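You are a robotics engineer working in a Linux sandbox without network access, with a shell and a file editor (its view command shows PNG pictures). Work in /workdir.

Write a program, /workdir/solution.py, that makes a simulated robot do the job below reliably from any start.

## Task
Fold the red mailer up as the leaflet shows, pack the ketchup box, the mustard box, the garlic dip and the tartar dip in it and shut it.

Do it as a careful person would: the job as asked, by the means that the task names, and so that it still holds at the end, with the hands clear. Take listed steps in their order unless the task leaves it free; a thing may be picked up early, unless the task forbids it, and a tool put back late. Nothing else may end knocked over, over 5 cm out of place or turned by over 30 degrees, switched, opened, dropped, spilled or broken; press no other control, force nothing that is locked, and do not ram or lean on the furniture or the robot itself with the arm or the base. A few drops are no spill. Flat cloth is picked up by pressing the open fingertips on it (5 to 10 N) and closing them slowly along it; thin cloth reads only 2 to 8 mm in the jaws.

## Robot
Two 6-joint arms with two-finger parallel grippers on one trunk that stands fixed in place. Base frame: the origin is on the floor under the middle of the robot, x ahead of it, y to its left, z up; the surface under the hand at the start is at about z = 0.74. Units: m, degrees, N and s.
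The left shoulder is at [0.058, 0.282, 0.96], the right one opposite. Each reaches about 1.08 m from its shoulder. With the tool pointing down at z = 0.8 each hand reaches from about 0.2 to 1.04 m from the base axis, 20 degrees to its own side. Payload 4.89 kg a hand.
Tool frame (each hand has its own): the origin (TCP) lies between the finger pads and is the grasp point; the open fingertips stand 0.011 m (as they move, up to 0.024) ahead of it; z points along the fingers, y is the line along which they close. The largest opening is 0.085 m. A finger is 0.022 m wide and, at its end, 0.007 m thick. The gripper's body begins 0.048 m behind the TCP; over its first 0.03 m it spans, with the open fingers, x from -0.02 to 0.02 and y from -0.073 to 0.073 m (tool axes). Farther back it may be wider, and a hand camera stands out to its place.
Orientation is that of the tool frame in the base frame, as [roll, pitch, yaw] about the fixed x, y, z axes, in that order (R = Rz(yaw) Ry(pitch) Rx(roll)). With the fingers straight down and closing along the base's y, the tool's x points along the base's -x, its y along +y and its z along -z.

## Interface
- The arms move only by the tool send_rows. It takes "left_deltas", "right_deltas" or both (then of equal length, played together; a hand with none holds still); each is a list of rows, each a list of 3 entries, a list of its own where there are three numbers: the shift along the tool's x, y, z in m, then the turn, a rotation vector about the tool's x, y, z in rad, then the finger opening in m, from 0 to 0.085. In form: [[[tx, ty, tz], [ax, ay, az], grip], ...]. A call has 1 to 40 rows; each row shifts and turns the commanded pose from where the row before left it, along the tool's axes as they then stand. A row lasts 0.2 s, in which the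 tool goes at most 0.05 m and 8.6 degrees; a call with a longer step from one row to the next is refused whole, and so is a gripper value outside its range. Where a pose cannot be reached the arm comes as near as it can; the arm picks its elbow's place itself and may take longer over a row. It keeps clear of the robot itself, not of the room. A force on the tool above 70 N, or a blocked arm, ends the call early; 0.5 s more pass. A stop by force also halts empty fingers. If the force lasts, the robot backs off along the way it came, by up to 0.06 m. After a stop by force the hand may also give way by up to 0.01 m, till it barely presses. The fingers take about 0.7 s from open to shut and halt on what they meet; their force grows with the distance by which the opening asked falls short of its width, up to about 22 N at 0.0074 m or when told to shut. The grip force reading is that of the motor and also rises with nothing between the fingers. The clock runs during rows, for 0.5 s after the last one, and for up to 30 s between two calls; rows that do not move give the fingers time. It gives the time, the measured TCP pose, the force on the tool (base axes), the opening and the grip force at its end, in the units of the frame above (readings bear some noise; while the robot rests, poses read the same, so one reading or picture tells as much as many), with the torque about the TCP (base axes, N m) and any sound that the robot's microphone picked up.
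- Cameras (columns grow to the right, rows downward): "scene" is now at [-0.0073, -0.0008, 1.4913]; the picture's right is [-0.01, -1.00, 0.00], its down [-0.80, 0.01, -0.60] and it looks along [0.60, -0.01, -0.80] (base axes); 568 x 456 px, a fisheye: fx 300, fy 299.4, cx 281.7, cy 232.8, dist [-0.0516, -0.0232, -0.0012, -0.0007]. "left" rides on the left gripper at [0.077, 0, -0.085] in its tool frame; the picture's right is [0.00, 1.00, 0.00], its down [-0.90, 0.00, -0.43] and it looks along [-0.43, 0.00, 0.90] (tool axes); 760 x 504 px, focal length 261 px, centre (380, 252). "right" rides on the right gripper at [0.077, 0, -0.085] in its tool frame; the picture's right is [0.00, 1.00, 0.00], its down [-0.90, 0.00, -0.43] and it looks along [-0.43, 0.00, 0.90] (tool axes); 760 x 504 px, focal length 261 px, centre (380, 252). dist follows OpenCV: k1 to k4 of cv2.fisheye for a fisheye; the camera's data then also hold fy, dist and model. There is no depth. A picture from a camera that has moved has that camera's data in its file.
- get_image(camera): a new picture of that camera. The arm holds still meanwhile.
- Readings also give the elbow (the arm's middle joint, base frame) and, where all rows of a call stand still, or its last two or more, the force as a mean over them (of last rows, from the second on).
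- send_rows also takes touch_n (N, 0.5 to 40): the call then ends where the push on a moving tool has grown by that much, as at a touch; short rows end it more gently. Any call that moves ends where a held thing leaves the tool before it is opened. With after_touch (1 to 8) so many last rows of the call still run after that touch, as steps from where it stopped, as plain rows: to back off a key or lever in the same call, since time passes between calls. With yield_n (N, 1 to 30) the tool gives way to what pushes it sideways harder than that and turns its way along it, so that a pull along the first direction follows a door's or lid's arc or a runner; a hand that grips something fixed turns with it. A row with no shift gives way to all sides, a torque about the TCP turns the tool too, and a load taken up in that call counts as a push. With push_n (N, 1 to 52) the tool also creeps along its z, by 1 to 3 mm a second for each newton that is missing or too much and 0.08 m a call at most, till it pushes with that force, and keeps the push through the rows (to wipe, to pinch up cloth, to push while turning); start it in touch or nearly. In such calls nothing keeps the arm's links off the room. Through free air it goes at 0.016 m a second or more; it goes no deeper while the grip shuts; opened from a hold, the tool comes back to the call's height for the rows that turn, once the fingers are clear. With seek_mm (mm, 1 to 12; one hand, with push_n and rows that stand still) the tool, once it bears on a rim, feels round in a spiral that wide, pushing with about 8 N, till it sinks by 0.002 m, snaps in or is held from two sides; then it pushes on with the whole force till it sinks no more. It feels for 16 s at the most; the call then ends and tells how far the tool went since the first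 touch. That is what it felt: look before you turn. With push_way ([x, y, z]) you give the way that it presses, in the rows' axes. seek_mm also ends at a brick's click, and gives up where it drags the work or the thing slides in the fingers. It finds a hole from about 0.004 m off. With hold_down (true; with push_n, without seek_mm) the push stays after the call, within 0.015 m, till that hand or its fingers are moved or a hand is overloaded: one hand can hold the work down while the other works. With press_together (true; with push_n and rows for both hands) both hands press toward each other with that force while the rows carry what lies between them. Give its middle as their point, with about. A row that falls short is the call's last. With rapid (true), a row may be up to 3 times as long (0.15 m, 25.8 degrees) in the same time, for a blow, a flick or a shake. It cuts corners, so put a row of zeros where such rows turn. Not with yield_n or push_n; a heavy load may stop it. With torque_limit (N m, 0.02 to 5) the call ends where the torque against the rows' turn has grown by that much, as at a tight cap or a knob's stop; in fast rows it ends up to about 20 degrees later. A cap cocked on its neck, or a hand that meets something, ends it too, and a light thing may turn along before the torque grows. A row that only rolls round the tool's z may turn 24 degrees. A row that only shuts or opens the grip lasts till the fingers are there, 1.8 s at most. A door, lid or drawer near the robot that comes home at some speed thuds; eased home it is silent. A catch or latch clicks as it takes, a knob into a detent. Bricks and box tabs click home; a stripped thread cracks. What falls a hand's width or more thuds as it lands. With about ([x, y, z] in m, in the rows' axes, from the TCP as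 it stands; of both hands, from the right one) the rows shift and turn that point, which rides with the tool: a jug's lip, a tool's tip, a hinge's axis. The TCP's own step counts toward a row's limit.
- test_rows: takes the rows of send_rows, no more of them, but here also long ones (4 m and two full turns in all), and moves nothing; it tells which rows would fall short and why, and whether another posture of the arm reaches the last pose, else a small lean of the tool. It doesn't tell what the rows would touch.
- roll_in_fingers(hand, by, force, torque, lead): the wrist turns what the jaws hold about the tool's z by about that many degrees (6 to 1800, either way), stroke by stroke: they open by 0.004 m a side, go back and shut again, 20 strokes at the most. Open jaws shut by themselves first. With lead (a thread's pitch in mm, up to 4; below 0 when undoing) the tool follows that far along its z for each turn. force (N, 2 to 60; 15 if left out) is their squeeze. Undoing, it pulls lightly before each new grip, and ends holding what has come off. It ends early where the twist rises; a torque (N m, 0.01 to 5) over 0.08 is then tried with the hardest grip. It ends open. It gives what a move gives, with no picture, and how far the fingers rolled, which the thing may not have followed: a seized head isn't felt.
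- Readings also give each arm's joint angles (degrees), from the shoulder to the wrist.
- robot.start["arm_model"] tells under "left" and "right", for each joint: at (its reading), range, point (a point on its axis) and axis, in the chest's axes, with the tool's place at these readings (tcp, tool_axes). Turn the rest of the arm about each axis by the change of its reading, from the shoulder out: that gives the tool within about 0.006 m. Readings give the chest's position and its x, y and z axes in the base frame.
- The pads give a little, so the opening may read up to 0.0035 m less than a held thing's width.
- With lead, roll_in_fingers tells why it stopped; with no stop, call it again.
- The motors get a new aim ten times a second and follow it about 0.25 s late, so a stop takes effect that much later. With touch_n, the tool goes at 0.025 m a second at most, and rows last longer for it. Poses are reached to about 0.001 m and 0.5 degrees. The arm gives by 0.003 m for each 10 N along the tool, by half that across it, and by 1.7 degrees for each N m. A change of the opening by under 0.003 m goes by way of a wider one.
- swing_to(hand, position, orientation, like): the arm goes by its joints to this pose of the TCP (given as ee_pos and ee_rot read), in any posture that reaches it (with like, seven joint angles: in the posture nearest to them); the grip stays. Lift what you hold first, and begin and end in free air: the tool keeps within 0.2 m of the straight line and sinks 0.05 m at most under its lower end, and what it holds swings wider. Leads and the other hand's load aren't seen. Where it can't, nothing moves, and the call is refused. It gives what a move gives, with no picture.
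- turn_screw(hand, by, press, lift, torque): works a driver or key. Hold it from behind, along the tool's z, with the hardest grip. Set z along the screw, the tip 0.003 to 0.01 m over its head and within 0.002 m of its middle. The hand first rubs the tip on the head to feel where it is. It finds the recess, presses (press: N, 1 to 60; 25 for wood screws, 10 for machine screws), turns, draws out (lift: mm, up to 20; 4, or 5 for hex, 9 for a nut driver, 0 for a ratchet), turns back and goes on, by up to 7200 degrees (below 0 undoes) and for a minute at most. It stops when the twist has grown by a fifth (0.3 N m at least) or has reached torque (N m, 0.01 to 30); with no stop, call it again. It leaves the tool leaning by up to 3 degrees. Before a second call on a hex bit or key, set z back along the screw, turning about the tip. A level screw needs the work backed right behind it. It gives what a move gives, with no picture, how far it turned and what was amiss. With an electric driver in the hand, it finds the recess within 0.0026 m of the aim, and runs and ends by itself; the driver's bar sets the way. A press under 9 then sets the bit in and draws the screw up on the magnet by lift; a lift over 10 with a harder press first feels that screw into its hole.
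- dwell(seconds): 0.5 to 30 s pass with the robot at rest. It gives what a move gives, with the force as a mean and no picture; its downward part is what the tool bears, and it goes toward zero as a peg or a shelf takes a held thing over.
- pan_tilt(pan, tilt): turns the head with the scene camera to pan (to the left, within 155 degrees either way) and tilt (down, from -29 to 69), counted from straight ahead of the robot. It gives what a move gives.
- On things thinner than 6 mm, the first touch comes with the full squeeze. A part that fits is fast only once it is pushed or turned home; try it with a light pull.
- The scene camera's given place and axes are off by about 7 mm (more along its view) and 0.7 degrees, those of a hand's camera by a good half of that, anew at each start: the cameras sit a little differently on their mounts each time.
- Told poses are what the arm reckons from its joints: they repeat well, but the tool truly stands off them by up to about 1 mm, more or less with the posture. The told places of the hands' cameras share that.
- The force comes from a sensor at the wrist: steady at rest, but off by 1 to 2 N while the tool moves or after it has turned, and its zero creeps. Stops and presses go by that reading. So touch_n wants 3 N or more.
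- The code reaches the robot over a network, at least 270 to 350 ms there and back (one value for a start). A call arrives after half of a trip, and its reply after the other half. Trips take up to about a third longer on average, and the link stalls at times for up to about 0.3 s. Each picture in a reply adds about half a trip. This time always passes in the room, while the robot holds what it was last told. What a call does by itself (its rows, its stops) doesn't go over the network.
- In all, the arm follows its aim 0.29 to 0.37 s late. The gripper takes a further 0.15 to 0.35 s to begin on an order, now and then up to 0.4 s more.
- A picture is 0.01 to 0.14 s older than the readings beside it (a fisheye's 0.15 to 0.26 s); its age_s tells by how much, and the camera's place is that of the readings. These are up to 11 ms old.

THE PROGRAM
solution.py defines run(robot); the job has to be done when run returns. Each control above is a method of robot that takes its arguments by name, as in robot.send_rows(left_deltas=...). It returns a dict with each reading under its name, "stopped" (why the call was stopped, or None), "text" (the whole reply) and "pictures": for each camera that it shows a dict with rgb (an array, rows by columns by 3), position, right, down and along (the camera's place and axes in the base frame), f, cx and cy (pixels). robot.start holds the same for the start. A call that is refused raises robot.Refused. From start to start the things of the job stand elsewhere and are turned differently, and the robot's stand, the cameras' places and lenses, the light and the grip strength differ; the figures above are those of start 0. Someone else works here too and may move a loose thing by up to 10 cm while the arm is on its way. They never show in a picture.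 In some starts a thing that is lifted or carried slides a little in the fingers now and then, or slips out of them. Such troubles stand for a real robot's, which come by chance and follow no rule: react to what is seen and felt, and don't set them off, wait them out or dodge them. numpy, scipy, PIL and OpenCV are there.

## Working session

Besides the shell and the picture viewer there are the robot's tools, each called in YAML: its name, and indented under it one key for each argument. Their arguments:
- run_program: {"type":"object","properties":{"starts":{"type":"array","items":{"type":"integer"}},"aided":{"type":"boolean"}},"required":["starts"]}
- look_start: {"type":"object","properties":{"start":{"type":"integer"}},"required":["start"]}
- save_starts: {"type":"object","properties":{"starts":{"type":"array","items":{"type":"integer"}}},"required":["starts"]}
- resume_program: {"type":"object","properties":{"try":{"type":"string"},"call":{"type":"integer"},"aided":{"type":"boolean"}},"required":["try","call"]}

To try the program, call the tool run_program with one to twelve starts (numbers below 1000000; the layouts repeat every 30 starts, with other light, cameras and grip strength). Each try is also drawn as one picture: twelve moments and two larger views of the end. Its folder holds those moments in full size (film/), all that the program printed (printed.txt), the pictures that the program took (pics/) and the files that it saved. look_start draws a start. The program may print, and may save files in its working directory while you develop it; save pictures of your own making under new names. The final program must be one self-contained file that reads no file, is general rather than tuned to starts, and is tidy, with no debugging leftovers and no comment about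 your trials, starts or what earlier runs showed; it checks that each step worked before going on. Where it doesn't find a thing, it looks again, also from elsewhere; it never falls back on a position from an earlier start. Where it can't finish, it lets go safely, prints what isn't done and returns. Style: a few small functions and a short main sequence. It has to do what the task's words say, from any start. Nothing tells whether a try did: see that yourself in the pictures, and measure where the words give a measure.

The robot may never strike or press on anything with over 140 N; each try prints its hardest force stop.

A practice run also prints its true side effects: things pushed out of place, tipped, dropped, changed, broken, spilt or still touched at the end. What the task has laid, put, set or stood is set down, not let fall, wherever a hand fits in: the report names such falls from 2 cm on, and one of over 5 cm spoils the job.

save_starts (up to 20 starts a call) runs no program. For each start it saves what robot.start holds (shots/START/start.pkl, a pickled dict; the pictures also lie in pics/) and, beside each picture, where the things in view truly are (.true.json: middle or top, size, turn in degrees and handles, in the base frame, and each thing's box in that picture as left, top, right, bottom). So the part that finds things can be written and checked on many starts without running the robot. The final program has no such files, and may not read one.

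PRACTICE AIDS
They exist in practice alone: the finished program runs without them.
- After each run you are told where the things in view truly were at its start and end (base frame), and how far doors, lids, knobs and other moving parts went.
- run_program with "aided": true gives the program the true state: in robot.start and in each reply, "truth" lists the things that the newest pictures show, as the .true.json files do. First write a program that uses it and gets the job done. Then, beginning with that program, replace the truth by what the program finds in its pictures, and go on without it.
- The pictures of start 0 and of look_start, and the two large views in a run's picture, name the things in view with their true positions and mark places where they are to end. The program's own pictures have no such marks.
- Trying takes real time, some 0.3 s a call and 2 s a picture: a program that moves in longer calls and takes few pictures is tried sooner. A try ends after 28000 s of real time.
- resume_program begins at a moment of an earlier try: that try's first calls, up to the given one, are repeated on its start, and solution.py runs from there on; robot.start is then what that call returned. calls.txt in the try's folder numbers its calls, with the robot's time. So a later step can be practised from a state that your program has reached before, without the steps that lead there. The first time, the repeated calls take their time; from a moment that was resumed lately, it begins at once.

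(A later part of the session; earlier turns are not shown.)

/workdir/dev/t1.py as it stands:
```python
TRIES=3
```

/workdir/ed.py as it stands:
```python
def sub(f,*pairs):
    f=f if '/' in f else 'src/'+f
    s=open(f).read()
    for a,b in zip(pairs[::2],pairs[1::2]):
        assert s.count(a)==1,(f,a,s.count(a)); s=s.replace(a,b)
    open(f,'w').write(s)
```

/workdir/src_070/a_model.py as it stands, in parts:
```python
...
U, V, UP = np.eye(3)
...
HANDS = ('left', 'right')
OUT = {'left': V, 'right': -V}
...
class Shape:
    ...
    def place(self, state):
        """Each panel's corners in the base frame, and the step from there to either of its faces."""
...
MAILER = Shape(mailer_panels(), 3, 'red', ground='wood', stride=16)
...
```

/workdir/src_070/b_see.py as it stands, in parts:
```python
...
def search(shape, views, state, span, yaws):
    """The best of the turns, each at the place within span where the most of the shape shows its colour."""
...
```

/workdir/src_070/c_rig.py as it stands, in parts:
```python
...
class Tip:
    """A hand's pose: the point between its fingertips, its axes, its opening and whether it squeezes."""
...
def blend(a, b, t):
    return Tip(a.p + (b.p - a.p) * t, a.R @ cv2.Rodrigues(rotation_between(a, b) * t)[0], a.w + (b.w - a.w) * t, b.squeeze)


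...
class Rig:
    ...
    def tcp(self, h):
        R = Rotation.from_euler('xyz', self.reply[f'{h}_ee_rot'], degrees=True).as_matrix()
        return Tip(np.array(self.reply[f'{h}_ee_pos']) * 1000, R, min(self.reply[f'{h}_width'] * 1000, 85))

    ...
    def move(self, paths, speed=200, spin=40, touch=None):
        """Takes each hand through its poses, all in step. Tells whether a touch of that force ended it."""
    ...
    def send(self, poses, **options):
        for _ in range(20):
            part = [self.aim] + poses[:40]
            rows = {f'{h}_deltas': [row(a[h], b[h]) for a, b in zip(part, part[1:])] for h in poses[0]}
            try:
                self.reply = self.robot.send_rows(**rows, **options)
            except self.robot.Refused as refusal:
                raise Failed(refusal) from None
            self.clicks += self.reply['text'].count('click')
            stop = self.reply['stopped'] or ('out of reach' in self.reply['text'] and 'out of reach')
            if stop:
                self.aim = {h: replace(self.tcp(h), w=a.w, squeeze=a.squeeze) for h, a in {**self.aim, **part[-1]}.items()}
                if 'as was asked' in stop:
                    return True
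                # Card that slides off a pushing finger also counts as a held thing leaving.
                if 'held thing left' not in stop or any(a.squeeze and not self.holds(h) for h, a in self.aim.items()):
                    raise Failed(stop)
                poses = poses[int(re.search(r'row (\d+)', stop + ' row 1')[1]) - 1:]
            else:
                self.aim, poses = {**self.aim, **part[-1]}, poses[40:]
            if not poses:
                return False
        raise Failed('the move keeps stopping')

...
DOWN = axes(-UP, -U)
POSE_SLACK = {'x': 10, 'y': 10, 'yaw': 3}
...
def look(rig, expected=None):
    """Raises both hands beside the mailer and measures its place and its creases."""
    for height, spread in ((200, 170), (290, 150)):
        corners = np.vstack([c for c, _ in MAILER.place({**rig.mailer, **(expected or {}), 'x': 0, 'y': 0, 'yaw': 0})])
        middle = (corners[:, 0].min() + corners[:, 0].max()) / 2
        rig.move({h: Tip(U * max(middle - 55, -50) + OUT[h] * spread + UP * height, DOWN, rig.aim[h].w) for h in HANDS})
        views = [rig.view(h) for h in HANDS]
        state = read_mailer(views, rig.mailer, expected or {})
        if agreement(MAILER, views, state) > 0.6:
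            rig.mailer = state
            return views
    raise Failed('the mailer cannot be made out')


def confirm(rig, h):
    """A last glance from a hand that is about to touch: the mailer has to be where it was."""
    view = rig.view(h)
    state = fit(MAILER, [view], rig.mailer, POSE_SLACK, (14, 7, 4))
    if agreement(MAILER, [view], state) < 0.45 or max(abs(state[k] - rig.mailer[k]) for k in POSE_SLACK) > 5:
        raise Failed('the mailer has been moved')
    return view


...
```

```bash
cd /workdir && grep -B8 -A30 '^#200 ' runs/077_start45/log.txt | cut -c1-330; grep -h 'held thing' runs/07[07]_*/log.txt | cut -c1-260
```

```text
   confirm ag0.70 [0.0,-0.0,-0.1]
#193 421s hold |l[0,50,4]z4.3 w0 F[-6,-2,27] 
#194 422s hold |l[0,50,4]z4.3 w0 F[-8,-2,32] 
#195 427s roll_side (l[-8,-1,32]) |r[1,-112,83] w0 F[0,-1,1] RBE=89 RFE=89 RIW=43 ROW=87
#196 430s roll_side (l[-7,-1,31]) |r[1,-94,75] w0 F[-2,-1,19] RBE=104 RFE=109 RIW=53 ROW=92 RWT=57
#197 432s roll_side (l[-8,-1,32]) |r[0,-204,108] w0 F[1,1,0] RIW=39 ROW=49 RWT=27
#198 435s roll_side (l[-7,-2,32]) |r[1,-91,76] w61 F[2,-1,-2] RBE=89 RFE=89 ROW=88
#199 438s roll_side (l[-7,-1,31]) |r[1,-91,38] w40 F[0,-5,6] RBE=94 RFE=96 RIW=83 ROW=91 RWT=55
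#200 440s roll_side |l[0,51,28] w0 F[1,0,-2] !!stopped in row 4 (right hand): the held thing left the tool M=[553,226,742,0,0] RBE=89 RFE=90 RIW=86 ROW=89
** #200 roll_side FAILED row 1 steps farther than a row can; nothing moved
#201 441s recover |l[0,51,28] w0 F[1,-1,-3] 
#202 443s recover |l[-1,60,77] w0 F[1,0,-3] 
#203 444s let_go |l[0,60,115] w0 F[1,0,-3] 
#204 446s recover |r[1,-89,39] w52 F[1,0,1] RIW=84 ROW=86 RWT=51
#205 448s recover |r[1,-89,88] w52 F[0,-1,1] M=[553,239,741,0,0] RBE=86 RFE=86 RIW=61 ROW=70 RWT=36
#206 449s let_go |r[1,-89,118] w52 F[0,-1,1] RBE=82 RIW=49 ROW=50 RWT=29
#207 452s look |l[-31,170,200] w0 F[0,1,-1] |r[-32,-169,200] w52 F[1,0,0] 
@@ #209 real867 [553.2,240.9,0.4] FW90 BW84 L-15 TF38 LFE85 LBE85 LOW89 LWT81 LIW99 RFE84 RBE85 ROW50 RWT19 RIW62 ag0.89 err[0.2,1.9,0.4] FW+5 LFE-5 LBE-5 RWT-10 RIW+13
#210 458s hold |l[-1,50,18] w0 F[1,0,-3] 
   confirm ag0.89 [0.0,-0.2,0.1]
#212 460s hold |l[0,50,4]z4.3 w0 F[-7,-5,30] 
#213 462s hold |l[0,50,4]z4.2 w0 F[-8,-5,33] 
#214 466s roll_side (l[-8,-2,32]) |r[-1,-112,84] w0 F[-1,0,1] RBE=87 RIW=52 ROW=72 RWT=32
#215 469s roll_side (l[-6,-2,32]) |r[0,-93,72] w0 F[-3,0,16] RBE=89 RFE=88 RIW=70 ROW=83 RWT=52
#216 471s roll_side (l[-8,-1,32]) |r[-1,-204,109] w0 F[1,1,-1] RIW=49 ROW=50 RWT=29
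#217 474s roll_side (l[-7,-4,32]) |r[0,-90,77] w60 F[1,-1,-2] ROW=88
#218 478s roll_side (l[-6,-4,32]) |r[0,-91,37] w40 F[1,-2,4] RFE=90 RIW=87 ROW=90 RWT=53
#219 481s roll_side |l[-1,170,131] w0 F[1,0,-3] M=[554,241,741,0,0] RIW=89
#220 486s roll_side |r[5,-104,21] w11 F[1,0,-1] M=[552,241,742,0,0] RIW=120 RWT=57
#221 487s roll_side |r[5,-104,21] w9 F[1,0,-1] RWT=59
#222 488s roll_side |r[5,-104,20] w9 F[1,1,-1] 
#223 490s roll_side |r[5,-104,20] w9 F[-3,-5,21] 
#224 491s roll_side |r[5,-103,19] w9 F[-4,-6,26] 
#225 493s roll_side |r[5,-103,12] w9 F[-4,-4,20] RIW=114 RWT=66
#226 494s roll_side |r[5,-103,11] w9 F[-4,-3,23] RIW=103 RWT=77
#227 495s roll_side |r[5,-103,10] w9 F[-5,-4,25] !!heard: click, click RIW=100 RWT=80
#228 496s roll_side |r[5,-104,14] w9 F[1,0,-2] M=[553,242,745,0,0]
#229 498s roll_side |r[4,-103,16] w40 F[1,1,-2] M=[553,242,741,1,0]
#230 500s roll_side |r[4,-104,116] w40 F[1,1,-1] 
#200 440s roll_side |l[0,51,28] w0 F[1,0,-2] !!stopped in row 4 (right hand): the held thing left the tool M=[553,226,742,0,0] RBE=89 RFE=90 RIW=86 ROW=89
#307 654s pack |r[4,-194,63] w0 F[0,0,0] !!stopped in row 16 (right hand): the held thing left the tool tar=[491,55,750,78,0]
** #307 pack FAILED stopped in row 16 (right hand): the held thing left the tool; the commanded pose is now the measured one
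```

```bash
cd /workdir && cp -r src src_077 && cat > /tmp/e.py <<'E'
from ed import sub
sub('c_rig.py',"""                self.aim = {h: replace(self.tcp(h), w=a.w, squeeze=a.squeeze) for h, a in {**self.aim, **part[-1]}.items()}
""","""                meant = {**self.aim, **part[-1]}
                self.aim = {h: replace(self.tcp(h), w=a.w, squeeze=a.squeeze) for h, a in meant.items()}
""","""                poses = poses[int(re.search(r'row (\\d+)', stop + ' row 1')[1]) - 1:]
""","""                poses = [{**meant, **pose} for pose in poses[int(re.search(r'row (\\d+)', stop + ' row 1')[1]) - 1:]]
                poses[:0] = [{h: blend(replace(self.aim[h], w=a.w), a, t / 4) for h, a in poses[0].items()} for t in (1, 2, 3)]
""","""    for height, spread in ((200, 170), (290, 150)):
        corners = np.vstack([c for c, _ in MAILER.place({**rig.mailer, **(expected or {}), 'x': 0, 'y': 0, 'yaw': 0})])
        middle = (corners[:, 0].min() + corners[:, 0].max()) / 2
        rig.move({h: Tip(U * max(middle - 55, -50) + OUT[h] * spread + UP * height, DOWN, rig.aim[h].w) for h in HANDS})
""","""    # Cut edges have the table's colour, so standing walls are seen from where the front one's foot shows.
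    u = -65 if {**rig.mailer, **(expected or {})}['back'] > 20 else 40
    for height, spread in ((200, 170), (290, 150)):
        rig.move({h: Tip(U * u + OUT[h] * spread + UP * height, DOWN, rig.aim[h].w) for h in HANDS})
""","for k in POSE_SLACK) > 5:","for k in POSE_SLACK) > 7:")
E
PYTHONPATH=. python3 /tmp/e.py; grep -h ' look ' runs/077_start47/log.txt | cut -c1-100; ./mk.sh dev/dbg.py dev/t1.py
```

```text
#38 79s look |l[30,170,199] w0 F[0,0,0] |r[30,-170,200] w0 F[1,0,0] 
#53 122s look |l[-49,170,199] w0 F[0,0,0] |r[-50,-170,201] w0 F[0,0,0] 
#70 155s look |l[-44,170,199] w0 F[0,0,0] |r[-44,-170,200] w0 F[-1,0,1] 
#82 178s look |l[-37,170,199] w0 F[0,0,0] |r[-38,-170,200] w0 F[0,0,1] 
#96 213s look |l[-30,171,198] w0 F[0,0,0] |r[-29,-170,200] w0 F[0,0,0] 
#110 249s look |l[3,170,198] w0 F[0,0,0] |r[3,-170,199] w0 F[0,0,1] 
#126 283s look |l[4,170,199] w0 F[0,0,0] |r[4,-170,199] w0 F[1,0,0] 
#138 308s look |l[4,170,199] w66 F[0,0,0] |r[4,-171,199] w0 F[1,0,0] 
#162 363s look |l[-32,169,200] w22 F[0,0,0] |r[-30,-169,200] w44 F[1,0,1] 
#177 395s look |l[-29,170,199] w0 F[0,0,0] |r[-28,-170,200] w0 F[1,1,1] 
#189 420s look |l[-29,170,200] w0 F[-1,0,0] |r[-27,-170,200] w65 F[1,0,2] ROW=36
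#216 480s look |l[-29,171,199] w0 F[-1,1,0] |r[-29,-170,202] w40 F[1,0,1] 
#224 495s look |l[-28,171,199] w0 F[0,0,0] |r[-27,-170,202] w40 F[0,1,1] 
#232 509s look |l[-28,170,199] w0 F[0,0,0] |r[-27,-171,202] w0 F[0,0,1] 
#258 552s look |l[-28,170,200] w0 F[-1,0,0] |r[-28,-171,200] w57 F[-1,0,0] 
#284 595s look |l[-27,170,200] w0 F[-1,0,0] |r[-28,-170,200] w35 F[0,0,0] 
#310 641s look |l[-27,170,200] w0 F[-1,0,0] |r[-29,-169,200] w58 F[0,0,1] 
#332 677s look |l[-27,170,200] w0 F[-1,0,1] |r[-28,-170,200] w58 F[0,0,0] 
#352 725s look |l[-51,170,200] w0 F[-1,0,0] |r[-51,-169,201] w0 F[0,0,0] 
#364 750s look |l[-52,171,200] w0 F[-1,0,0] |r[-51,-169,201] w0 F[-1,0,0] 
#371 762s look |l[-51,170,200] w0 F[-2,0,0] |r[-51,-170,200] w0 F[-1,1,0] 
04:51:12
```

run_program:
  starts: [35,38,40,43,46,50,51,52,53,54,55,56]
  aided: true

```text
start 35: the program ran to its end; ended at 748 s after 365 calls; force stops 0; side effects: none; picture: runs/078_start35/film.png
truly, at the start (base frame, m): red mailer middle [0.429, 0.349, 0.741], turned -113.0 degrees; ketchup box middle [0.447, -0.158, 0.758], turned -54.0 degrees; red mailer inside top [0.433, 0.348, 0.743], turned -113.0 degrees; mustard box middle [0.372, -0.2, 0.758], turned -54.0 degrees; garlic dip middle [0.37, -0.048, 0.758], turned -144.0 degrees; tartar dip middle [0.302, -0.096, 0.758], turned -144.0 degrees; mailer leaflet middle [0.68, -0.111, 0.873], turned -95.0 degrees; red mailer left back ear middle [0.574, 0.434, 0.741], turned to 0.0 degrees (shut 90.0, open 0.0); red mailer left lid wing middle [0.663, 0.383, 0.741], turned to 0.0 degrees (shut 90.0, open 0.0); red mailer left inner wall middle [0.515, 0.55, 0.741], turned to 0.0 degrees (shut 90.0, open 0.0); red mailer left wall top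 middle [0.5, 0.515, 0.741], turned to 0.0 degrees (shut 90.0, open 0.0); red mailer left outer wall middle [0.485, 0.481, 0.741], turned to 0.0 degrees (shut 90.0, open 0.0); red mailer back wall middle [0.522, 0.309, 0.741], turned to -0.0 degrees (shut 90.0, open 0.0); red mailer lid middle [0.614, 0.27, 0.741], turned to 0.0 degrees (shut 90.0, open 0.0); red mailer left front ear middle [0.391, 0.512, 0.741], turned to -0.0 degrees (shut 90.0, open 0.0); red mailer tuck flap middle [0.702, 0.233, 0.741], turned to -0.0 degrees (shut 90.0, open 0.0)
truly, at the end (base frame, m): red mailer middle [0.611, 0.258, 0.741], turned -93.0 degrees; red mailer right wall top middle [0.606, 0.153, 0.811], turned to 87.1 degrees (shut 90.0, open 0.0); red mailer left wall top middle [0.617, 0.363, 0.811], turned to 87.9 degrees (shut 90.0, open 0.0); red mailer right front ear middle [0.566, 0.155, 0.777], turned to 89.5 degrees (shut 90.0, open 0.0); red mailer left front ear middle [0.577, 0.365, 0.777], turned to 89.5 degrees (shut 90.0, open 0.0); red mailer right lid wing middle [0.613, 0.16, 0.783], turned to 89.1 degrees (shut 90.0, open 0.0); red mailer right outer wall middle [0.605, 0.149, 0.776], turned to 89.6 degrees (shut 90.0, open 0.0); red mailer left lid wing middle [0.623, 0.355, 0.783], turned to 89.1 degrees (shut 90.0, open 0.0); red mailer left outer wall middle [0.617, 0.366, 0.776], turned to 89.6 degrees (shut 90.0, open 0.0); red mailer right inner wall middle [0.606, 0.156, 0.777], turned to 92.3 degrees (shut 90.0, open 0.0); red mailer left inner wall middle [0.616, 0.359, 0.777], turned to 91.5 degrees (shut 90.0, open 0.0); red mailer lid middle [0.619, 0.257, 0.809], turned to 96.2 degrees (shut 90.0, open 0.0); red mailer tuck flap middle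 [0.551, 0.261, 0.777], turned to 82.5 degrees (shut 90.0, open 0.0); red mailer front wall middle [0.541, 0.261, 0.776], turned to 84.7 degrees (shut 90.0, open 0.0); red mailer back wall middle [0.681, 0.254, 0.776], turned to 84.6 degrees (shut 90.0, open 0.0); mailer leaflet middle [0.716, -0.133, 0.873], turned -104.0 degrees
truly, parts that move: red mailer left back ear turns from 90 (shut) to 0 (open) degrees: 0 at the start, -31.1 to 160.9 on the way, 89.6 at the end; red mailer left lid wing turns from 90 (shut) to 0 (open) degrees: 0 at the start, 0 to 92.3 on the way, 89.1 at the end; red mailer left inner wall turns from 90 (shut) to 0 (open) degrees: 0 at the start, 0 to 108.5 on the way, 91.5 at the end; red mailer left wall top turns from 90 (shut) to 0 (open) degrees: 0 at the start, -2.4 to 91.3 on the way, 87.9 at the end; red mailer left outer wall turns from 90 (shut) to 0 (open) degrees: 0 at the start, -0.1 to 89.9 on the way, 89.6 at the end; red mailer back wall turns from 90 (shut) to 0 (open) degrees: -0 at the start, -0 to 149.1 on the way, 84.6 at the end; red mailer lid turns from 90 (shut) to 0 (open) degrees: 0 at the start, -37.7 to 96.2 on the way, 96.2 at the end; red mailer left front ear turns from 90 (shut) to 0 (open) degrees: -0 at the start, -77.4 to 159.5 on the way, 89.5 at the end
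The mailer is folded, packed and shut.

start 38: the program ran to its end; ended at 756 s after 360 calls; force stops 0; side effects: none; picture: runs/078_start38/film.png
truly, at the start (base frame, m): red mailer middle [0.441, 0.232, 0.741], turned -37.0 degrees; ketchup box middle [0.443, -0.248, 0.758], turned -174.0 degrees; red mailer inside top [0.444, 0.235, 0.743], turned -37.0 degrees; mustard box middle [0.444, -0.163, 0.758], turned -174.0 degrees; garlic dip middle [0.577, -0.236, 0.758], turned 96.0 degrees; tartar dip middle [0.568, -0.152, 0.758], turned 96.0 degrees; red mailer right back ear middle [0.609, 0.229, 0.741], turned to 0.0 degrees (shut 90.0, open 0.0); red mailer right lid wing middle [0.661, 0.318, 0.741], turned to 0.0 degrees (shut 90.0, open 0.0); red mailer right outer wall middle [0.555, 0.145, 0.741], turned to 0.0 degrees (shut 90.0, open 0.0); red mailer right wall top middle [0.585, 0.122, 0.741], turned to 0.0 degrees (shut 90.0, open 0.0); red mailer right inner wall middle [0.615, 0.1, 0.741], turned to 0.0 degrees (shut 90.0, open 0.0); red mailer back wall middle [0.502, 0.312, 0.741], turned to -0.0 degrees (shut 90.0, open 0.0); red mailer lid middle [0.562, 0.391, 0.741], turned to 0.0 degrees (shut 90.0, open 0.0); mailer leaflet middle [0.758, -0.199, 0.873], turned -91.0 degrees; sampler tray middle [0.503, -0.202, 0.748], turned 96.0 degrees; red mailer tuck flap middle [0.62, 0.468, 0.741], turned to -0.0 degrees (shut 90.0, open 0.0)
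truly, at the end (base frame, m): red mailer middle [0.604, 0.218, 0.741], turned -91.0 degrees; red mailer left wall top middle [0.605, 0.323, 0.811], turned to 85.2 degrees (shut 90.0, open 0.0); red mailer right wall top middle [0.603, 0.112, 0.811], turned to 84.3 degrees (shut 90.0, open 0.0); red mailer left front ear middle [0.565, 0.323, 0.777], turned to 89.5 degrees (shut 90.0, open 0.0); red mailer right front ear middle [0.563, 0.113, 0.777], turned to 89.5 degrees (shut 90.0, open 0.0); red mailer left lid wing middle [0.612, 0.315, 0.784], turned to 89.1 degrees (shut 90.0, open 0.0); red mailer right lid wing middle [0.611, 0.12, 0.784], turned to 89.1 degrees (shut 90.0, open 0.0); red mailer left outer wall middle [0.605, 0.326, 0.776], turned to 89.6 degrees (shut 90.0, open 0.0); red mailer right outer wall middle [0.603, 0.109, 0.776], turned to 89.6 degrees (shut 90.0, open 0.0); red mailer left inner wall middle [0.605, 0.319, 0.777], turned to 94.2 degrees (shut 90.0, open 0.0); red mailer right inner wall middle [0.603, 0.116, 0.777], turned to 95.1 degrees (shut 90.0, open 0.0); red mailer lid middle [0.612, 0.217, 0.81], turned to 95.9 degrees (shut 90.0, open 0.0); red mailer tuck flap middle [0.544, 0.218, 0.778], turned to 82.7 degrees (shut 90.0, open 0.0); red mailer front wall middle [0.534, 0.218, 0.776], turned to 84.5 degrees (shut 90.0, open 0.0); red mailer back wall middle [0.674, 0.217, 0.776], turned to 84.5 degrees (shut 90.0, open 0.0); sampler tray middle [0.503, -0.202, 0.748], turned 96.0 degrees
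truly, parts that move: red mailer right back ear turns from 90 (shut) to 0 (open) degrees: 0 at the start, -31.1 to 156.7 on the way, 89.6 at the end; red mailer right lid wing turns from 90 (shut) to 0 (open) degrees: 0 at the start, 0 to 92.9 on the way, 89.1 at the end; red mailer right outer wall turns from 90 (shut) to 0 (open) degrees: 0 at the start, -0.1 to 91.6 on the way, 89.6 at the end; red mailer right wall top turns from 90 (shut) to 0 (open) degrees: 0 at the start, -2.4 to 85.6 on the way, 84.3 at the end; red mailer right inner wall turns from 90 (shut) to 0 (open) degrees: 0 at the start, 0 to 110.6 on the way, 95.1 at the end; red mailer back wall turns from 90 (shut) to 0 (open) degrees: -0 at the start, -0 to 149.1 on the way, 84.5 at the end; red mailer lid turns from 90 (shut) to 0 (open) degrees: 0 at the start, -38.2 to 95.9 on the way, 95.9 at the end; red mailer tuck flap turns from 90 (shut) to 0 (open) degrees: -0 at the start, -0 to 102 on the way, 82.7 at the end
The mailer is folded, packed and shut.

start 40: the program ran to its end; ended at 750 s after 359 calls; force stops 0; side effects: none; picture: runs/078_start40/film.png
truly, at the start (base frame, m): red mailer middle [0.472, 0.34, 0.741], turned -54.0 degrees; ketchup box middle [0.598, -0.182, 0.758], turned -106.0 degrees; red mailer inside top [0.475, 0.342, 0.743], turned -54.0 degrees; mustard box middle [0.519, -0.149, 0.758], turned -106.0 degrees; garlic dip middle [0.637, -0.053, 0.758], turned 164.0 degrees; tartar dip middle [0.556, -0.03, 0.758], turned 164.0 degrees; sampler tray middle [0.577, -0.109, 0.748], turned 164.0 degrees; red mailer back wall middle [0.554, 0.399, 0.741], turned to -0.0 degrees (shut 90.0, open 0.0); red mailer right back ear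 middle [0.632, 0.289, 0.741], turned to 0.0 degrees (shut 90.0, open 0.0); red mailer right outer wall middle [0.556, 0.224, 0.741], turned to 0.0 degrees (shut 90.0, open 0.0); red mailer front wall middle [0.391, 0.281, 0.741], turned to 0.0 degrees (shut 90.0, open 0.0); red mailer left back ear middle [0.474, 0.508, 0.741], turned to 0.0 degrees (shut 90.0, open 0.0); red mailer left outer wall middle [0.388, 0.455, 0.741], turned to 0.0 degrees (shut 90.0, open 0.0); red mailer lid middle [0.634, 0.458, 0.741], turned to 0.0 degrees (shut 90.0, open 0.0); red mailer right wall top middle [0.579, 0.193, 0.741], turned to 0.0 degrees (shut 90.0, open 0.0); red mailer left wall top middle [0.366, 0.486, 0.741], turned to 0.0 degrees (shut 90.0, open 0.0)
truly, at the end (base frame, m): red mailer middle [0.613, 0.332, 0.741], turned -93.0 degrees; red mailer right wall top middle [0.608, 0.227, 0.811], turned to 87.0 degrees (shut 90.0, open 0.0); red mailer left wall top middle [0.619, 0.437, 0.811], turned to 84.4 degrees (shut 90.0, open 0.0); red mailer right front ear middle [0.568, 0.229, 0.777], turned to 89.5 degrees (shut 90.0, open 0.0); red mailer left front ear middle [0.58, 0.439, 0.777], turned to 89.5 degrees (shut 90.0, open 0.0); red mailer right lid wing middle [0.615, 0.234, 0.783], turned to 88.6 degrees (shut 90.0, open 0.0); red mailer right outer wall middle [0.607, 0.223, 0.776], turned to 89.6 degrees (shut 90.0, open 0.0); red mailer left outer wall middle [0.62, 0.44, 0.776], turned to 89.6 degrees (shut 90.0, open 0.0); red mailer right inner wall middle [0.608, 0.23, 0.777], turned to 92.8 degrees (shut 90.0, open 0.0); red mailer left lid wing middle [0.626, 0.429, 0.783], turned to 89.1 degrees (shut 90.0, open 0.0); red mailer left inner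 wall middle [0.619, 0.433, 0.777], turned to 95.0 degrees (shut 90.0, open 0.0); red mailer lid middle [0.622, 0.331, 0.809], turned to 96.6 degrees (shut 90.0, open 0.0); red mailer tuck flap middle [0.553, 0.335, 0.777], turned to 82.2 degrees (shut 90.0, open 0.0); red mailer front wall middle [0.544, 0.336, 0.776], turned to 84.8 degrees (shut 90.0, open 0.0); red mailer back wall middle [0.683, 0.328, 0.776], turned to 84.6 degrees (shut 90.0, open 0.0); sampler tray middle [0.577, -0.109, 0.748], turned 164.0 degrees
truly, parts that move: red mailer back wall turns from 90 (shut) to 0 (open) degrees: -0 at the start, -0 to 149.3 on the way, 84.6 at the end; red mailer right back ear turns from 90 (shut) to 0 (open) degrees: 0 at the start, -24.2 to 155.9 on the way, 89.6 at the end; red mailer right outer wall turns from 90 (shut) to 0 (open) degrees: 0 at the start, -0.1 to 91.7 on the way, 89.6 at the end; red mailer front wall turns from 90 (shut) to 0 (open) degrees: 0 at the start, 0 to 161 on the way, 84.8 at the end; red mailer left back ear turns from 90 (shut) to 0 (open) degrees: 0 at the start, -31.7 to 159.9 on the way, 89.6 at the end; red mailer left outer wall turns from 90 (shut) to 0 (open) degrees: 0 at the start, -0.1 to 90 on the way, 89.6 at the end; red mailer lid turns from 90 (shut) to 0 (open) degrees: 0 at the start, -36.5 to 96.6 on the way, 96.6 at the end; red mailer right wall top turns from 90 (shut) to 0 (open) degrees: 0 at the start, -3 to 88.5 on the way, 87 at the end
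The mailer is folded, packed and shut.

start 43: the program ran to its end; ended at 799 s after 382 calls; force stops 0; side effects: none; picture: runs/078_start43/film.png
truly, at the start (base frame, m): red mailer middle [0.501, 0.198, 0.741], turned 53.0 degrees; ketchup box middle [0.344, -0.303, 0.758], turned 170.0 degrees; red mailer inside top [0.498, 0.2, 0.743], turned 53.0 degrees; mustard box middle [0.369, -0.221, 0.758], turned 170.0 degrees; garlic dip middle [0.477, -0.329, 0.758], turned 80.0 degrees; tartar dip middle [0.492, -0.246, 0.758], turned 80.0 degrees; red mailer front wall middle [0.581, 0.137, 0.741], turned to 0.0 degrees (shut 90.0, open 0.0); red mailer left front ear middle [0.498, 0.03, 0.741], turned to -0.0 degrees (shut 90.0, open 0.0); red mailer right front ear middle [0.662, 0.245, 0.741], turned to -0.0 degrees (shut 90.0, open 0.0); red mailer left outer wall middle [0.414, 0.084, 0.741], turned to 0.0 degrees (shut 90.0, open 0.0); red mailer right outer wall middle [0.588, 0.311, 0.741], turned to 0.0 degrees (shut 90.0, open 0.0); red mailer left wall top middle [0.391, 0.054, 0.741], turned to 0.0 degrees (shut 90.0, open 0.0); red mailer back wall middle [0.42, 0.259, 0.741], turned to -0.0 degrees (shut 90.0, open 0.0); red mailer right wall top middle [0.61, 0.342, 0.741], turned to 0.0 degrees (shut 90.0, open 0.0); sampler tray middle [0.415, -0.275, 0.748], turned 80.0 degrees; red mailer left inner wall middle [0.369, 0.024, 0.741], turned to 0.0 degrees (shut 90.0, open 0.0)
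truly, at the end (base frame, m): red mailer middle [0.609, 0.224, 0.741], turned -92.0 degrees; red mailer left wall top middle [0.613, 0.329, 0.811], turned to 84.6 degrees (shut 90.0, open 0.0); red mailer right wall top middle [0.606, 0.118, 0.811], turned to 86.0 degrees (shut 90.0, open 0.0); red mailer left front ear middle [0.573, 0.33, 0.777], turned to 89.5 degrees (shut 90.0, open 0.0); red mailer right front ear middle [0.566, 0.12, 0.777], turned to 89.5 degrees (shut 90.0, open 0.0); red mailer left lid wing middle [0.62, 0.321, 0.783], turned to 89.1 degrees (shut 90.0, open 0.0); red mailer left outer wall middle [0.613, 0.332, 0.776], turned to 89.6 degrees (shut 90.0, open 0.0); red mailer right lid wing middle [0.613, 0.126, 0.783], turned to 89.1 degrees (shut 90.0, open 0.0); red mailer right outer wall middle [0.605, 0.115, 0.776], turned to 89.6 degrees (shut 90.0, open 0.0); red mailer left inner wall middle [0.613, 0.325, 0.777], turned to 94.7 degrees (shut 90.0, open 0.0); red mailer right inner wall middle [0.606, 0.122, 0.777], turned to 93.4 degrees (shut 90.0, open 0.0); red mailer lid middle [0.617, 0.223, 0.809], turned to 96.1 degrees (shut 90.0, open 0.0); red mailer tuck flap middle [0.549, 0.226, 0.778], turned to 82.5 degrees (shut 90.0, open 0.0); red mailer front wall middle [0.54, 0.226, 0.776], turned to 84.6 degrees (shut 90.0, open 0.0); red mailer back wall middle [0.679, 0.221, 0.776], turned to 84.6 degrees (shut 90.0, open 0.0); mailer leaflet middle [0.727, -0.213, 0.873], turned -104.0 degrees
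truly, parts that move: red mailer front wall turns from 90 (shut) to 0 (open) degrees: 0 at the start, 0 to 161.2 on the way, 84.6 at the end; red mailer left front ear turns from 90 (shut) to 0 (open) degrees: -0 at the start, -76.9 to 162.1 on the way, 89.5 at the end; red mailer right front ear turns from 90 (shut) to 0 (open) degrees: -0 at the start, -73.1 to 160.5 on the way, 89.5 at the end; red mailer left outer wall turns from 90 (shut) to 0 (open) degrees: 0 at the start, -0.1 to 90 on the way, 89.6 at the end; red mailer right outer wall turns from 90 (shut) to 0 (open) degrees: 0 at the start, -0.1 to 91.7 on the way, 89.6 at the end; red mailer left wall top turns from 90 (shut) to 0 (open) degrees: 0 at the start, -2.7 to 85.6 on the way, 84.6 at the end; red mailer back wall turns from 90 (shut) to 0 (open) degrees: -0 at the start, -0 to 149.4 on the way, 84.6 at the end; red mailer right wall top turns from 90 (shut) to 0 (open) degrees: 0 at the start, -2.5 to 87.5 on the way, 86 at the end
The mailer is folded, packed and shut.

start 46: the program ran to its end; ended at 747 s after 363 calls; force stops 0; side effects: none; picture: runs/078_start46/film.png
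truly, at the start (base frame, m): red mailer middle [0.495, 0.179, 0.741], turned -63.0 degrees; ketchup box middle [0.544, -0.246, 0.758], turned 0.0 degrees; red mailer inside top [0.498, 0.181, 0.743], turned -63.0 degrees; mustard box middle [0.533, -0.331, 0.758], turned 0.0 degrees; garlic dip middle [0.409, -0.243, 0.758], turned -90.0 degrees; tartar dip middle [0.408, -0.327, 0.758], turned -90.0 degrees; red mailer right outer wall middle [0.559, 0.052, 0.741], turned to 0.0 degrees (shut 90.0, open 0.0); sampler tray middle [0.478, -0.285, 0.748], turned -90.0 degrees; red mailer right wall top middle [0.576, 0.018, 0.741], turned to 0.0 degrees (shut 90.0, open 0.0); red mailer right back ear middle [0.644, 0.104, 0.741], turned to 0.0 degrees (shut 90.0, open 0.0); red mailer right inner wall middle [0.593, -0.015, 0.741], turned to 0.0 degrees (shut 90.0, open 0.0); red mailer right front ear middle [0.466, 0.014, 0.741], turned to -0.0 degrees (shut 90.0, open 0.0); red mailer back wall middle [0.585, 0.225, 0.741], turned to -0.0 degrees (shut 90.0, open 0.0); red mailer front wall middle [0.405, 0.134, 0.741], turned to 0.0 degrees (shut 90.0, open 0.0); red mailer right lid wing middle [0.73, 0.16, 0.741], turned to 0.0 degrees (shut 90.0, open 0.0); red mailer lid middle [0.674, 0.27, 0.741], turned to 0.0 degrees (shut 90.0, open 0.0)
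truly, at the end (base frame, m): red mailer middle [0.613, 0.277, 0.741], turned -93.0 degrees; red mailer right wall top middle [0.608, 0.172, 0.811], turned to 86.2 degrees (shut 90.0, open 0.0); red mailer left wall top middle [0.618, 0.383, 0.811], turned to 83.5 degrees (shut 90.0, open 0.0); red mailer right front ear middle [0.568, 0.174, 0.777], turned to 89.5 degrees (shut 90.0, open 0.0); red mailer left front ear middle [0.578, 0.384, 0.777], turned to 89.5 degrees (shut 90.0, open 0.0); red mailer right outer wall middle [0.608, 0.169, 0.776], turned to 89.6 degrees (shut 90.0, open 0.0); red mailer right lid wing middle [0.616, 0.18, 0.783], turned to 89.1 degrees (shut 90.0, open 0.0); red mailer left outer wall middle [0.618, 0.386, 0.776], turned to 89.6 degrees (shut 90.0, open 0.0); red mailer left lid wing middle [0.625, 0.374, 0.783], turned to 89.1 degrees (shut 90.0, open 0.0); red mailer left inner wall middle [0.617, 0.379, 0.777], turned to 95.9 degrees (shut 90.0, open 0.0); red mailer right inner wall middle [0.608, 0.176, 0.777], turned to 93.2 degrees (shut 90.0, open 0.0); red mailer lid middle [0.621, 0.277, 0.809], turned to 96.5 degrees (shut 90.0, open 0.0); red mailer tuck flap middle [0.553, 0.28, 0.777], turned to 82.3 degrees (shut 90.0, open 0.0); red mailer front wall middle [0.543, 0.281, 0.776], turned to 84.6 degrees (shut 90.0, open 0.0); red mailer back wall middle [0.682, 0.274, 0.776], turned to 84.6 degrees (shut 90.0, open 0.0); mailer leaflet middle [0.822, -0.204, 0.873], turned -77.0 degrees
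truly, parts that move: red mailer right outer wall turns from 90 (shut) to 0 (open) degrees: 0 at the start, -0.1 to 90.4 on the way, 89.6 at the end; red mailer right wall top turns from 90 (shut) to 0 (open) degrees: 0 at the start, -2.5 to 87.3 on the way, 86.2 at the end; red mailer right back ear turns from 90 (shut) to 0 (open) degrees: 0 at the start, -23.3 to 154.3 on the way, 89.6 at the end; red mailer right inner wall turns from 90 (shut) to 0 (open) degrees: 0 at the start, 0 to 112.8 on the way, 93.2 at the end; red mailer right front ear turns from 90 (shut) to 0 (open) degrees: -0 at the start, -73.2 to 160.5 on the way, 89.5 at the end; red mailer back wall turns from 90 (shut) to 0 (open) degrees: -0 at the start, -0 to 149.2 on the way, 84.6 at the end; red mailer front wall turns from 90 (shut) to 0 (open) degrees: 0 at the start, 0 to 160.8 on the way, 84.6 at the end; red mailer right lid wing turns from 90 (shut) to 0 (open) degrees: 0 at the start, 0 to 91.6 on the way, 89.1 at the end
The mailer is folded, packed and shut.

start 50: the program ran to its end; ended at 817 s after 409 calls; force stops 1, the hardest at 70 N; side effects: none; picture: runs/078_start50/film.png
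truly, at the start (base frame, m): red mailer middle [0.417, 0.22, 0.741], turned -68.0 degrees; ketchup box middle [0.361, -0.281, 0.758], turned -176.0 degrees; red mailer inside top [0.421, 0.222, 0.743], turned -68.0 degrees; mustard box middle [0.365, -0.196, 0.758], turned -176.0 degrees; garlic dip middle [0.496, -0.273, 0.758], turned 94.0 degrees; tartar dip middle [0.49, -0.189, 0.758], turned 94.0 degrees; mailer leaflet middle [0.73, -0.31, 0.873], turned -77.0 degrees; red mailer back wall middle [0.511, 0.258, 0.741], turned to -0.0 degrees (shut 90.0, open 0.0); red mailer right back ear middle [0.56, 0.132, 0.741], turned to 0.0 degrees (shut 90.0, open 0.0); red mailer right outer wall middle [0.47, 0.087, 0.741], turned to 0.0 degrees (shut 90.0, open 0.0); red mailer right lid wing middle [0.65, 0.18, 0.741], turned to 0.0 degrees (shut 90.0, open 0.0); red mailer lid middle [0.604, 0.294, 0.741], turned to 0.0 degrees (shut 90.0, open 0.0); red mailer right wall top middle [0.484, 0.052, 0.741], turned to 0.0 degrees (shut 90.0, open 0.0); red mailer right inner wall middle [0.498, 0.018, 0.741], turned to 0.0 degrees (shut 90.0, open 0.0); red mailer left back ear middle [0.46, 0.383, 0.741], turned to 0.0 degrees (shut 90.0, open 0.0); red mailer front wall middle [0.324, 0.183, 0.741], turned to 0.0 degrees (shut 90.0, open 0.0)
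truly, at the end (base frame, m): red mailer middle [0.612, 0.22, 0.741], turned -92.0 degrees; red mailer left wall top middle [0.616, 0.325, 0.811], turned to 87.1 degrees (shut 90.0, open 0.0); red mailer right wall top middle [0.607, 0.114, 0.811], turned to 87.9 degrees (shut 90.0, open 0.0); red mailer left front ear middle [0.577, 0.326, 0.777], turned to 89.6 degrees (shut 90.0, open 0.0); red mailer right front ear middle [0.568, 0.116, 0.777], turned to 89.6 degrees (shut 90.0, open 0.0); red mailer left lid wing middle [0.623, 0.317, 0.783], turned to 89.1 degrees (shut 90.0, open 0.0); red mailer left outer wall middle [0.616, 0.328, 0.776], turned to 89.6 degrees (shut 90.0, open 0.0); red mailer right lid wing middle [0.615, 0.122, 0.783], turned to 89.1 degrees (shut 90.0, open 0.0); red mailer right outer wall middle [0.607, 0.111, 0.776], turned to 89.6 degrees (shut 90.0, open 0.0); red mailer left inner wall middle [0.616, 0.321, 0.777], turned to 92.3 degrees (shut 90.0, open 0.0); red mailer right inner wall middle [0.607, 0.118, 0.777], turned to 91.5 degrees (shut 90.0, open 0.0); red mailer lid middle [0.619, 0.219, 0.809], turned to 96.2 degrees (shut 90.0, open 0.0); red mailer tuck flap middle [0.551, 0.222, 0.777], turned to 82.6 degrees (shut 90.0, open 0.0); red mailer front wall middle [0.543, 0.223, 0.776], turned to 85.8 degrees (shut 90.0, open 0.0); red mailer back wall middle [0.681, 0.217, 0.776], turned to 84.7 degrees (shut 90.0, open 0.0); sampler tray middle [0.423, -0.236, 0.748], turned 94.0 degrees
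truly, parts that move: red mailer back wall turns from 90 (shut) to 0 (open) degrees: -0 at the start, -0 to 149.3 on the way, 84.7 at the end; red mailer right back ear turns from 90 (shut) to 0 (open) degrees: 0 at the start, -24.2 to 156.1 on the way, 89.6 at the end; red mailer right outer wall turns from 90 (shut) to 0 (open) degrees: 0 at the start, -0.1 to 91.3 on the way, 89.6 at the end; red mailer right lid wing turns from 90 (shut) to 0 (open) degrees: 0 at the start, -0.2 to 91.9 on the way, 89.1 at the end; red mailer lid turns from 90 (shut) to 0 (open) degrees: 0 at the start, -37.8 to 96.2 on the way, 96.2 at the end; red mailer right wall top turns from 90 (shut) to 0 (open) degrees: 0 at the start, -2.4 to 89 on the way, 87.9 at the end; red mailer right inner wall turns from 90 (shut) to 0 (open) degrees: 0 at the start, 0 to 110.3 on the way, 91.5 at the end; red mailer left back ear turns from 90 (shut) to 0 (open) degrees: 0 at the start, -31.7 to 161.2 on the way, 89.6 at the end
The mailer is folded, packed and shut.

start 51: the program ran to its end; ended at 793 s after 381 calls; force stops 0; side effects: none; picture: runs/078_start51/film.png
truly, at the start (base frame, m): red mailer middle [0.49, 0.264, 0.741], turned -74.0 degrees; ketchup box middle [0.354, -0.131, 0.758], turned 110.0 degrees; red mailer inside top [0.494, 0.265, 0.743], turned -74.0 degrees; mustard box middle [0.437, -0.112, 0.758], turned 110.0 degrees; garlic dip middle [0.397, -0.259, 0.758], turned 20.0 degrees; tartar dip middle [0.477, -0.231, 0.758], turned 20.0 degrees; mailer leaflet middle [0.747, -0.136, 0.873], turned -92.0 degrees; sampler tray middle [0.413, -0.179, 0.748], turned 20.0 degrees; red mailer right back ear middle [0.622, 0.161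, 0.741], turned to 0.0 degrees (shut 90.0, open 0.0); red mailer right outer wall middle [0.528, 0.127, 0.741], turned to 0.0 degrees (shut 90.0, open 0.0); red mailer back wall middle [0.587, 0.292, 0.741], turned to -0.0 degrees (shut 90.0, open 0.0); red mailer right wall top middle [0.539, 0.09, 0.741], turned to 0.0 degrees (shut 90.0, open 0.0); red mailer right lid wing middle [0.717, 0.2, 0.741], turned to 0.0 degrees (shut 90.0, open 0.0); red mailer right inner wall middle [0.549, 0.054, 0.741], turned to 0.0 degrees (shut 90.0, open 0.0); red mailer lid middle [0.683, 0.319, 0.741], turned to 0.0 degrees (shut 90.0, open 0.0); red mailer right front ear middle [0.43, 0.107, 0.741], turned to -0.0 degrees (shut 90.0, open 0.0)
truly, at the end (base frame, m): red mailer middle [0.61, 0.254, 0.741], turned -93.0 degrees; red mailer right wall top middle [0.605, 0.149, 0.811], turned to 87.4 degrees (shut 90.0, open 0.0); red mailer left wall top middle [0.615, 0.36, 0.811], turned to 86.6 degrees (shut 90.0, open 0.0); red mailer right front ear middle [0.566, 0.151, 0.777], turned to 89.5 degrees (shut 90.0, open 0.0); red mailer left front ear middle [0.576, 0.361, 0.777], turned to 89.5 degrees (shut 90.0, open 0.0); red mailer right outer wall middle [0.605, 0.146, 0.776], turned to 89.6 degrees (shut 90.0, open 0.0); red mailer right lid wing middle [0.613, 0.157, 0.782], turned to 89.1 degrees (shut 90.0, open 0.0); red mailer right inner wall middle [0.606, 0.153, 0.777], turned to 92.0 degrees (shut 90.0, open 0.0); red mailer left outer wall middle [0.615, 0.363, 0.776], turned to 89.6 degrees (shut 90.0, open 0.0); red mailer left lid wing middle [0.623, 0.351, 0.782], turned to 89.1 degrees (shut 90.0, open 0.0); red mailer left inner wall middle [0.615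, 0.356, 0.777], turned to 92.8 degrees (shut 90.0, open 0.0); red mailer lid middle [0.618, 0.254, 0.809], turned to 96.9 degrees (shut 90.0, open 0.0); red mailer tuck flap middle [0.55, 0.257, 0.776], turned to 81.9 degrees (shut 90.0, open 0.0); red mailer front wall middle [0.541, 0.258, 0.776], turned to 84.6 degrees (shut 90.0, open 0.0); red mailer back wall middle [0.68, 0.251, 0.776], turned to 84.6 degrees (shut 90.0, open 0.0); mailer leaflet middle [0.747, -0.136, 0.873], turned -92.0 degrees
truly, parts that move: red mailer right back ear turns from 90 (shut) to 0 (open) degrees: 0 at the start, -22.9 to 156 on the way, 89.6 at the end; red mailer right outer wall turns from 90 (shut) to 0 (open) degrees: 0 at the start, -0.1 to 90.6 on the way, 89.6 at the end; red mailer back wall turns from 90 (shut) to 0 (open) degrees: -0 at the start, -0 to 149 on the way, 84.6 at the end; red mailer right wall top turns from 90 (shut) to 0 (open) degrees: 0 at the start, -2.9 to 88.7 on the way, 87.4 at the end; red mailer right lid wing turns from 90 (shut) to 0 (open) degrees: 0 at the start, 0 to 92.3 on the way, 89.1 at the end; red mailer right inner wall turns from 90 (shut) to 0 (open) degrees: 0 at the start, 0 to 110.8 on the way, 92 at the end; red mailer lid turns from 90 (shut) to 0 (open) degrees: 0 at the start, -37.2 to 96.9 on the way, 96.9 at the end; red mailer right front ear turns from 90 (shut) to 0 (open) degrees: -0 at the start, -74.5 to 161.4 on the way, 89.5 at the end
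The mailer is folded, packed and shut.

start 52: the program ran to its end; ended at 775 s after 370 calls; force stops 0; side effects: none; picture: runs/078_start52/film.png
truly, at the start (base frame, m): red mailer middle [0.452, 0.263, 0.741], turned -69.0 degrees; ketchup box middle [0.492, -0.2, 0.758], turned -44.0 degrees; red mailer inside top [0.455, 0.265, 0.743], turned -69.0 degrees; mustard box middle [0.425, -0.254, 0.758], turned -44.0 degrees; garlic dip middle [0.396, -0.105, 0.758], turned -134.0 degrees; tartar dip middle [0.338, -0.165, 0.758], turned -134.0 degrees; red mailer right outer wall middle [0.503, 0.13, 0.741], turned to 0.0 degrees (shut 90.0, open 0.0); red mailer right back ear middle [0.593, 0.173, 0.741], turned to 0.0 degrees (shut 90.0, open 0.0); red mailer right wall top middle [0.517, 0.095, 0.741], turned to 0.0 degrees (shut 90.0, open 0.0); mailer leaflet middle [0.773, -0.12, 0.873], turned -81.0 degrees; red mailer back wall middle [0.546, 0.3, 0.741], turned to -0.0 degrees (shut 90.0, open 0.0); red mailer right inner wall middle [0.53, 0.06, 0.741], turned to 0.0 degrees (shut 90.0, open 0.0); red mailer right front ear middle [0.407, 0.102, 0.741], turned to -0.0 degrees (shut 90.0, open 0.0); red mailer right lid wing middle [0.684, 0.221, 0.741], turned to 0.0 degrees (shut 90.0, open 0.0); red mailer front wall middle [0.358, 0.227, 0.741], turned to 0.0 degrees (shut 90.0, open 0.0); red mailer lid middle [0.639, 0.335, 0.741], turned to 0.0 degrees (shut 90.0, open 0.0)
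truly, at the end (base frame, m): red mailer middle [0.6, 0.267, 0.741], turned -90.0 degrees; red mailer left wall top middle [0.6, 0.372, 0.811], turned to 87.8 degrees (shut 90.0, open 0.0); red mailer right wall top middle [0.601, 0.161, 0.811], turned to 87.3 degrees (shut 90.0, open 0.0); red mailer left front ear middle [0.561, 0.372, 0.777], turned to 89.5 degrees (shut 90.0, open 0.0); red mailer right front ear middle [0.562, 0.161, 0.777], turned to 89.5 degrees (shut 90.0, open 0.0); red mailer left lid wing middle [0.607, 0.364, 0.783], turned to 89.1 degrees (shut 90.0, open 0.0); red mailer left outer wall middle [0.6, 0.375, 0.776], turned to 89.6 degrees (shut 90.0, open 0.0); red mailer right lid wing middle [0.608, 0.169, 0.783], turned to 89.1 degrees (shut 90.0, open 0.0); red mailer right outer wall middle [0.601, 0.158, 0.776], turned to 89.6 degrees (shut 90.0, open 0.0); red mailer left inner wall middle [0.6, 0.368, 0.777], turned to 91.6 degrees (shut 90.0, open 0.0); red mailer right inner wall middle [0.601, 0.165, 0.777], turned to 92.1 degrees (shut 90.0, open 0.0); red mailer lid middle [0.608, 0.267, 0.809], turned to 96.2 degrees (shut 90.0, open 0.0); red mailer tuck flap middle [0.54, 0.266, 0.777], turned to 82.5 degrees (shut 90.0, open 0.0); red mailer front wall middle [0.531, 0.266, 0.776], turned to 85.5 degrees (shut 90.0, open 0.0); red mailer back wall middle [0.67, 0.267, 0.776], turned to 84.7 degrees (shut 90.0, open 0.0); mailer leaflet middle [0.773, -0.12, 0.873], turned -81.0 degrees
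truly, parts that move: red mailer right outer wall turns from 90 (shut) to 0 (open) degrees: 0 at the start, -0.1 to 91.3 on the way, 89.6 at the end; red mailer right back ear turns from 90 (shut) to 0 (open) degrees: 0 at the start, -33.2 to 155.7 on the way, 89.5 at the end; red mailer right wall top turns from 90 (shut) to 0 (open) degrees: 0 at the start, -2.3 to 88.8 on the way, 87.3 at the end; red mailer back wall turns from 90 (shut) to 0 (open) degrees: -0 at the start, -0 to 149.7 on the way, 84.7 at the end; red mailer right inner wall turns from 90 (shut) to 0 (open) degrees: 0 at the start, 0 to 112.4 on the way, 92.1 at the end; red mailer right front ear turns from 90 (shut) to 0 (open) degrees: -0 at the start, -71 to 158.8 on the way, 89.5 at the end; red mailer right lid wing turns from 90 (shut) to 0 (open) degrees: 0 at the start, -0.1 to 92.4 on the way, 89.1 at the end; red mailer front wall turns from 90 (shut) to 0 (open) degrees: 0 at the start, 0 to 160.9 on the way, 85.5 at the end
The mailer is folded, packed and shut.

start 53: the program ran to its end; ended at 781 s after 384 calls; force stops 0; side effects: none; picture: runs/078_start53/film.png
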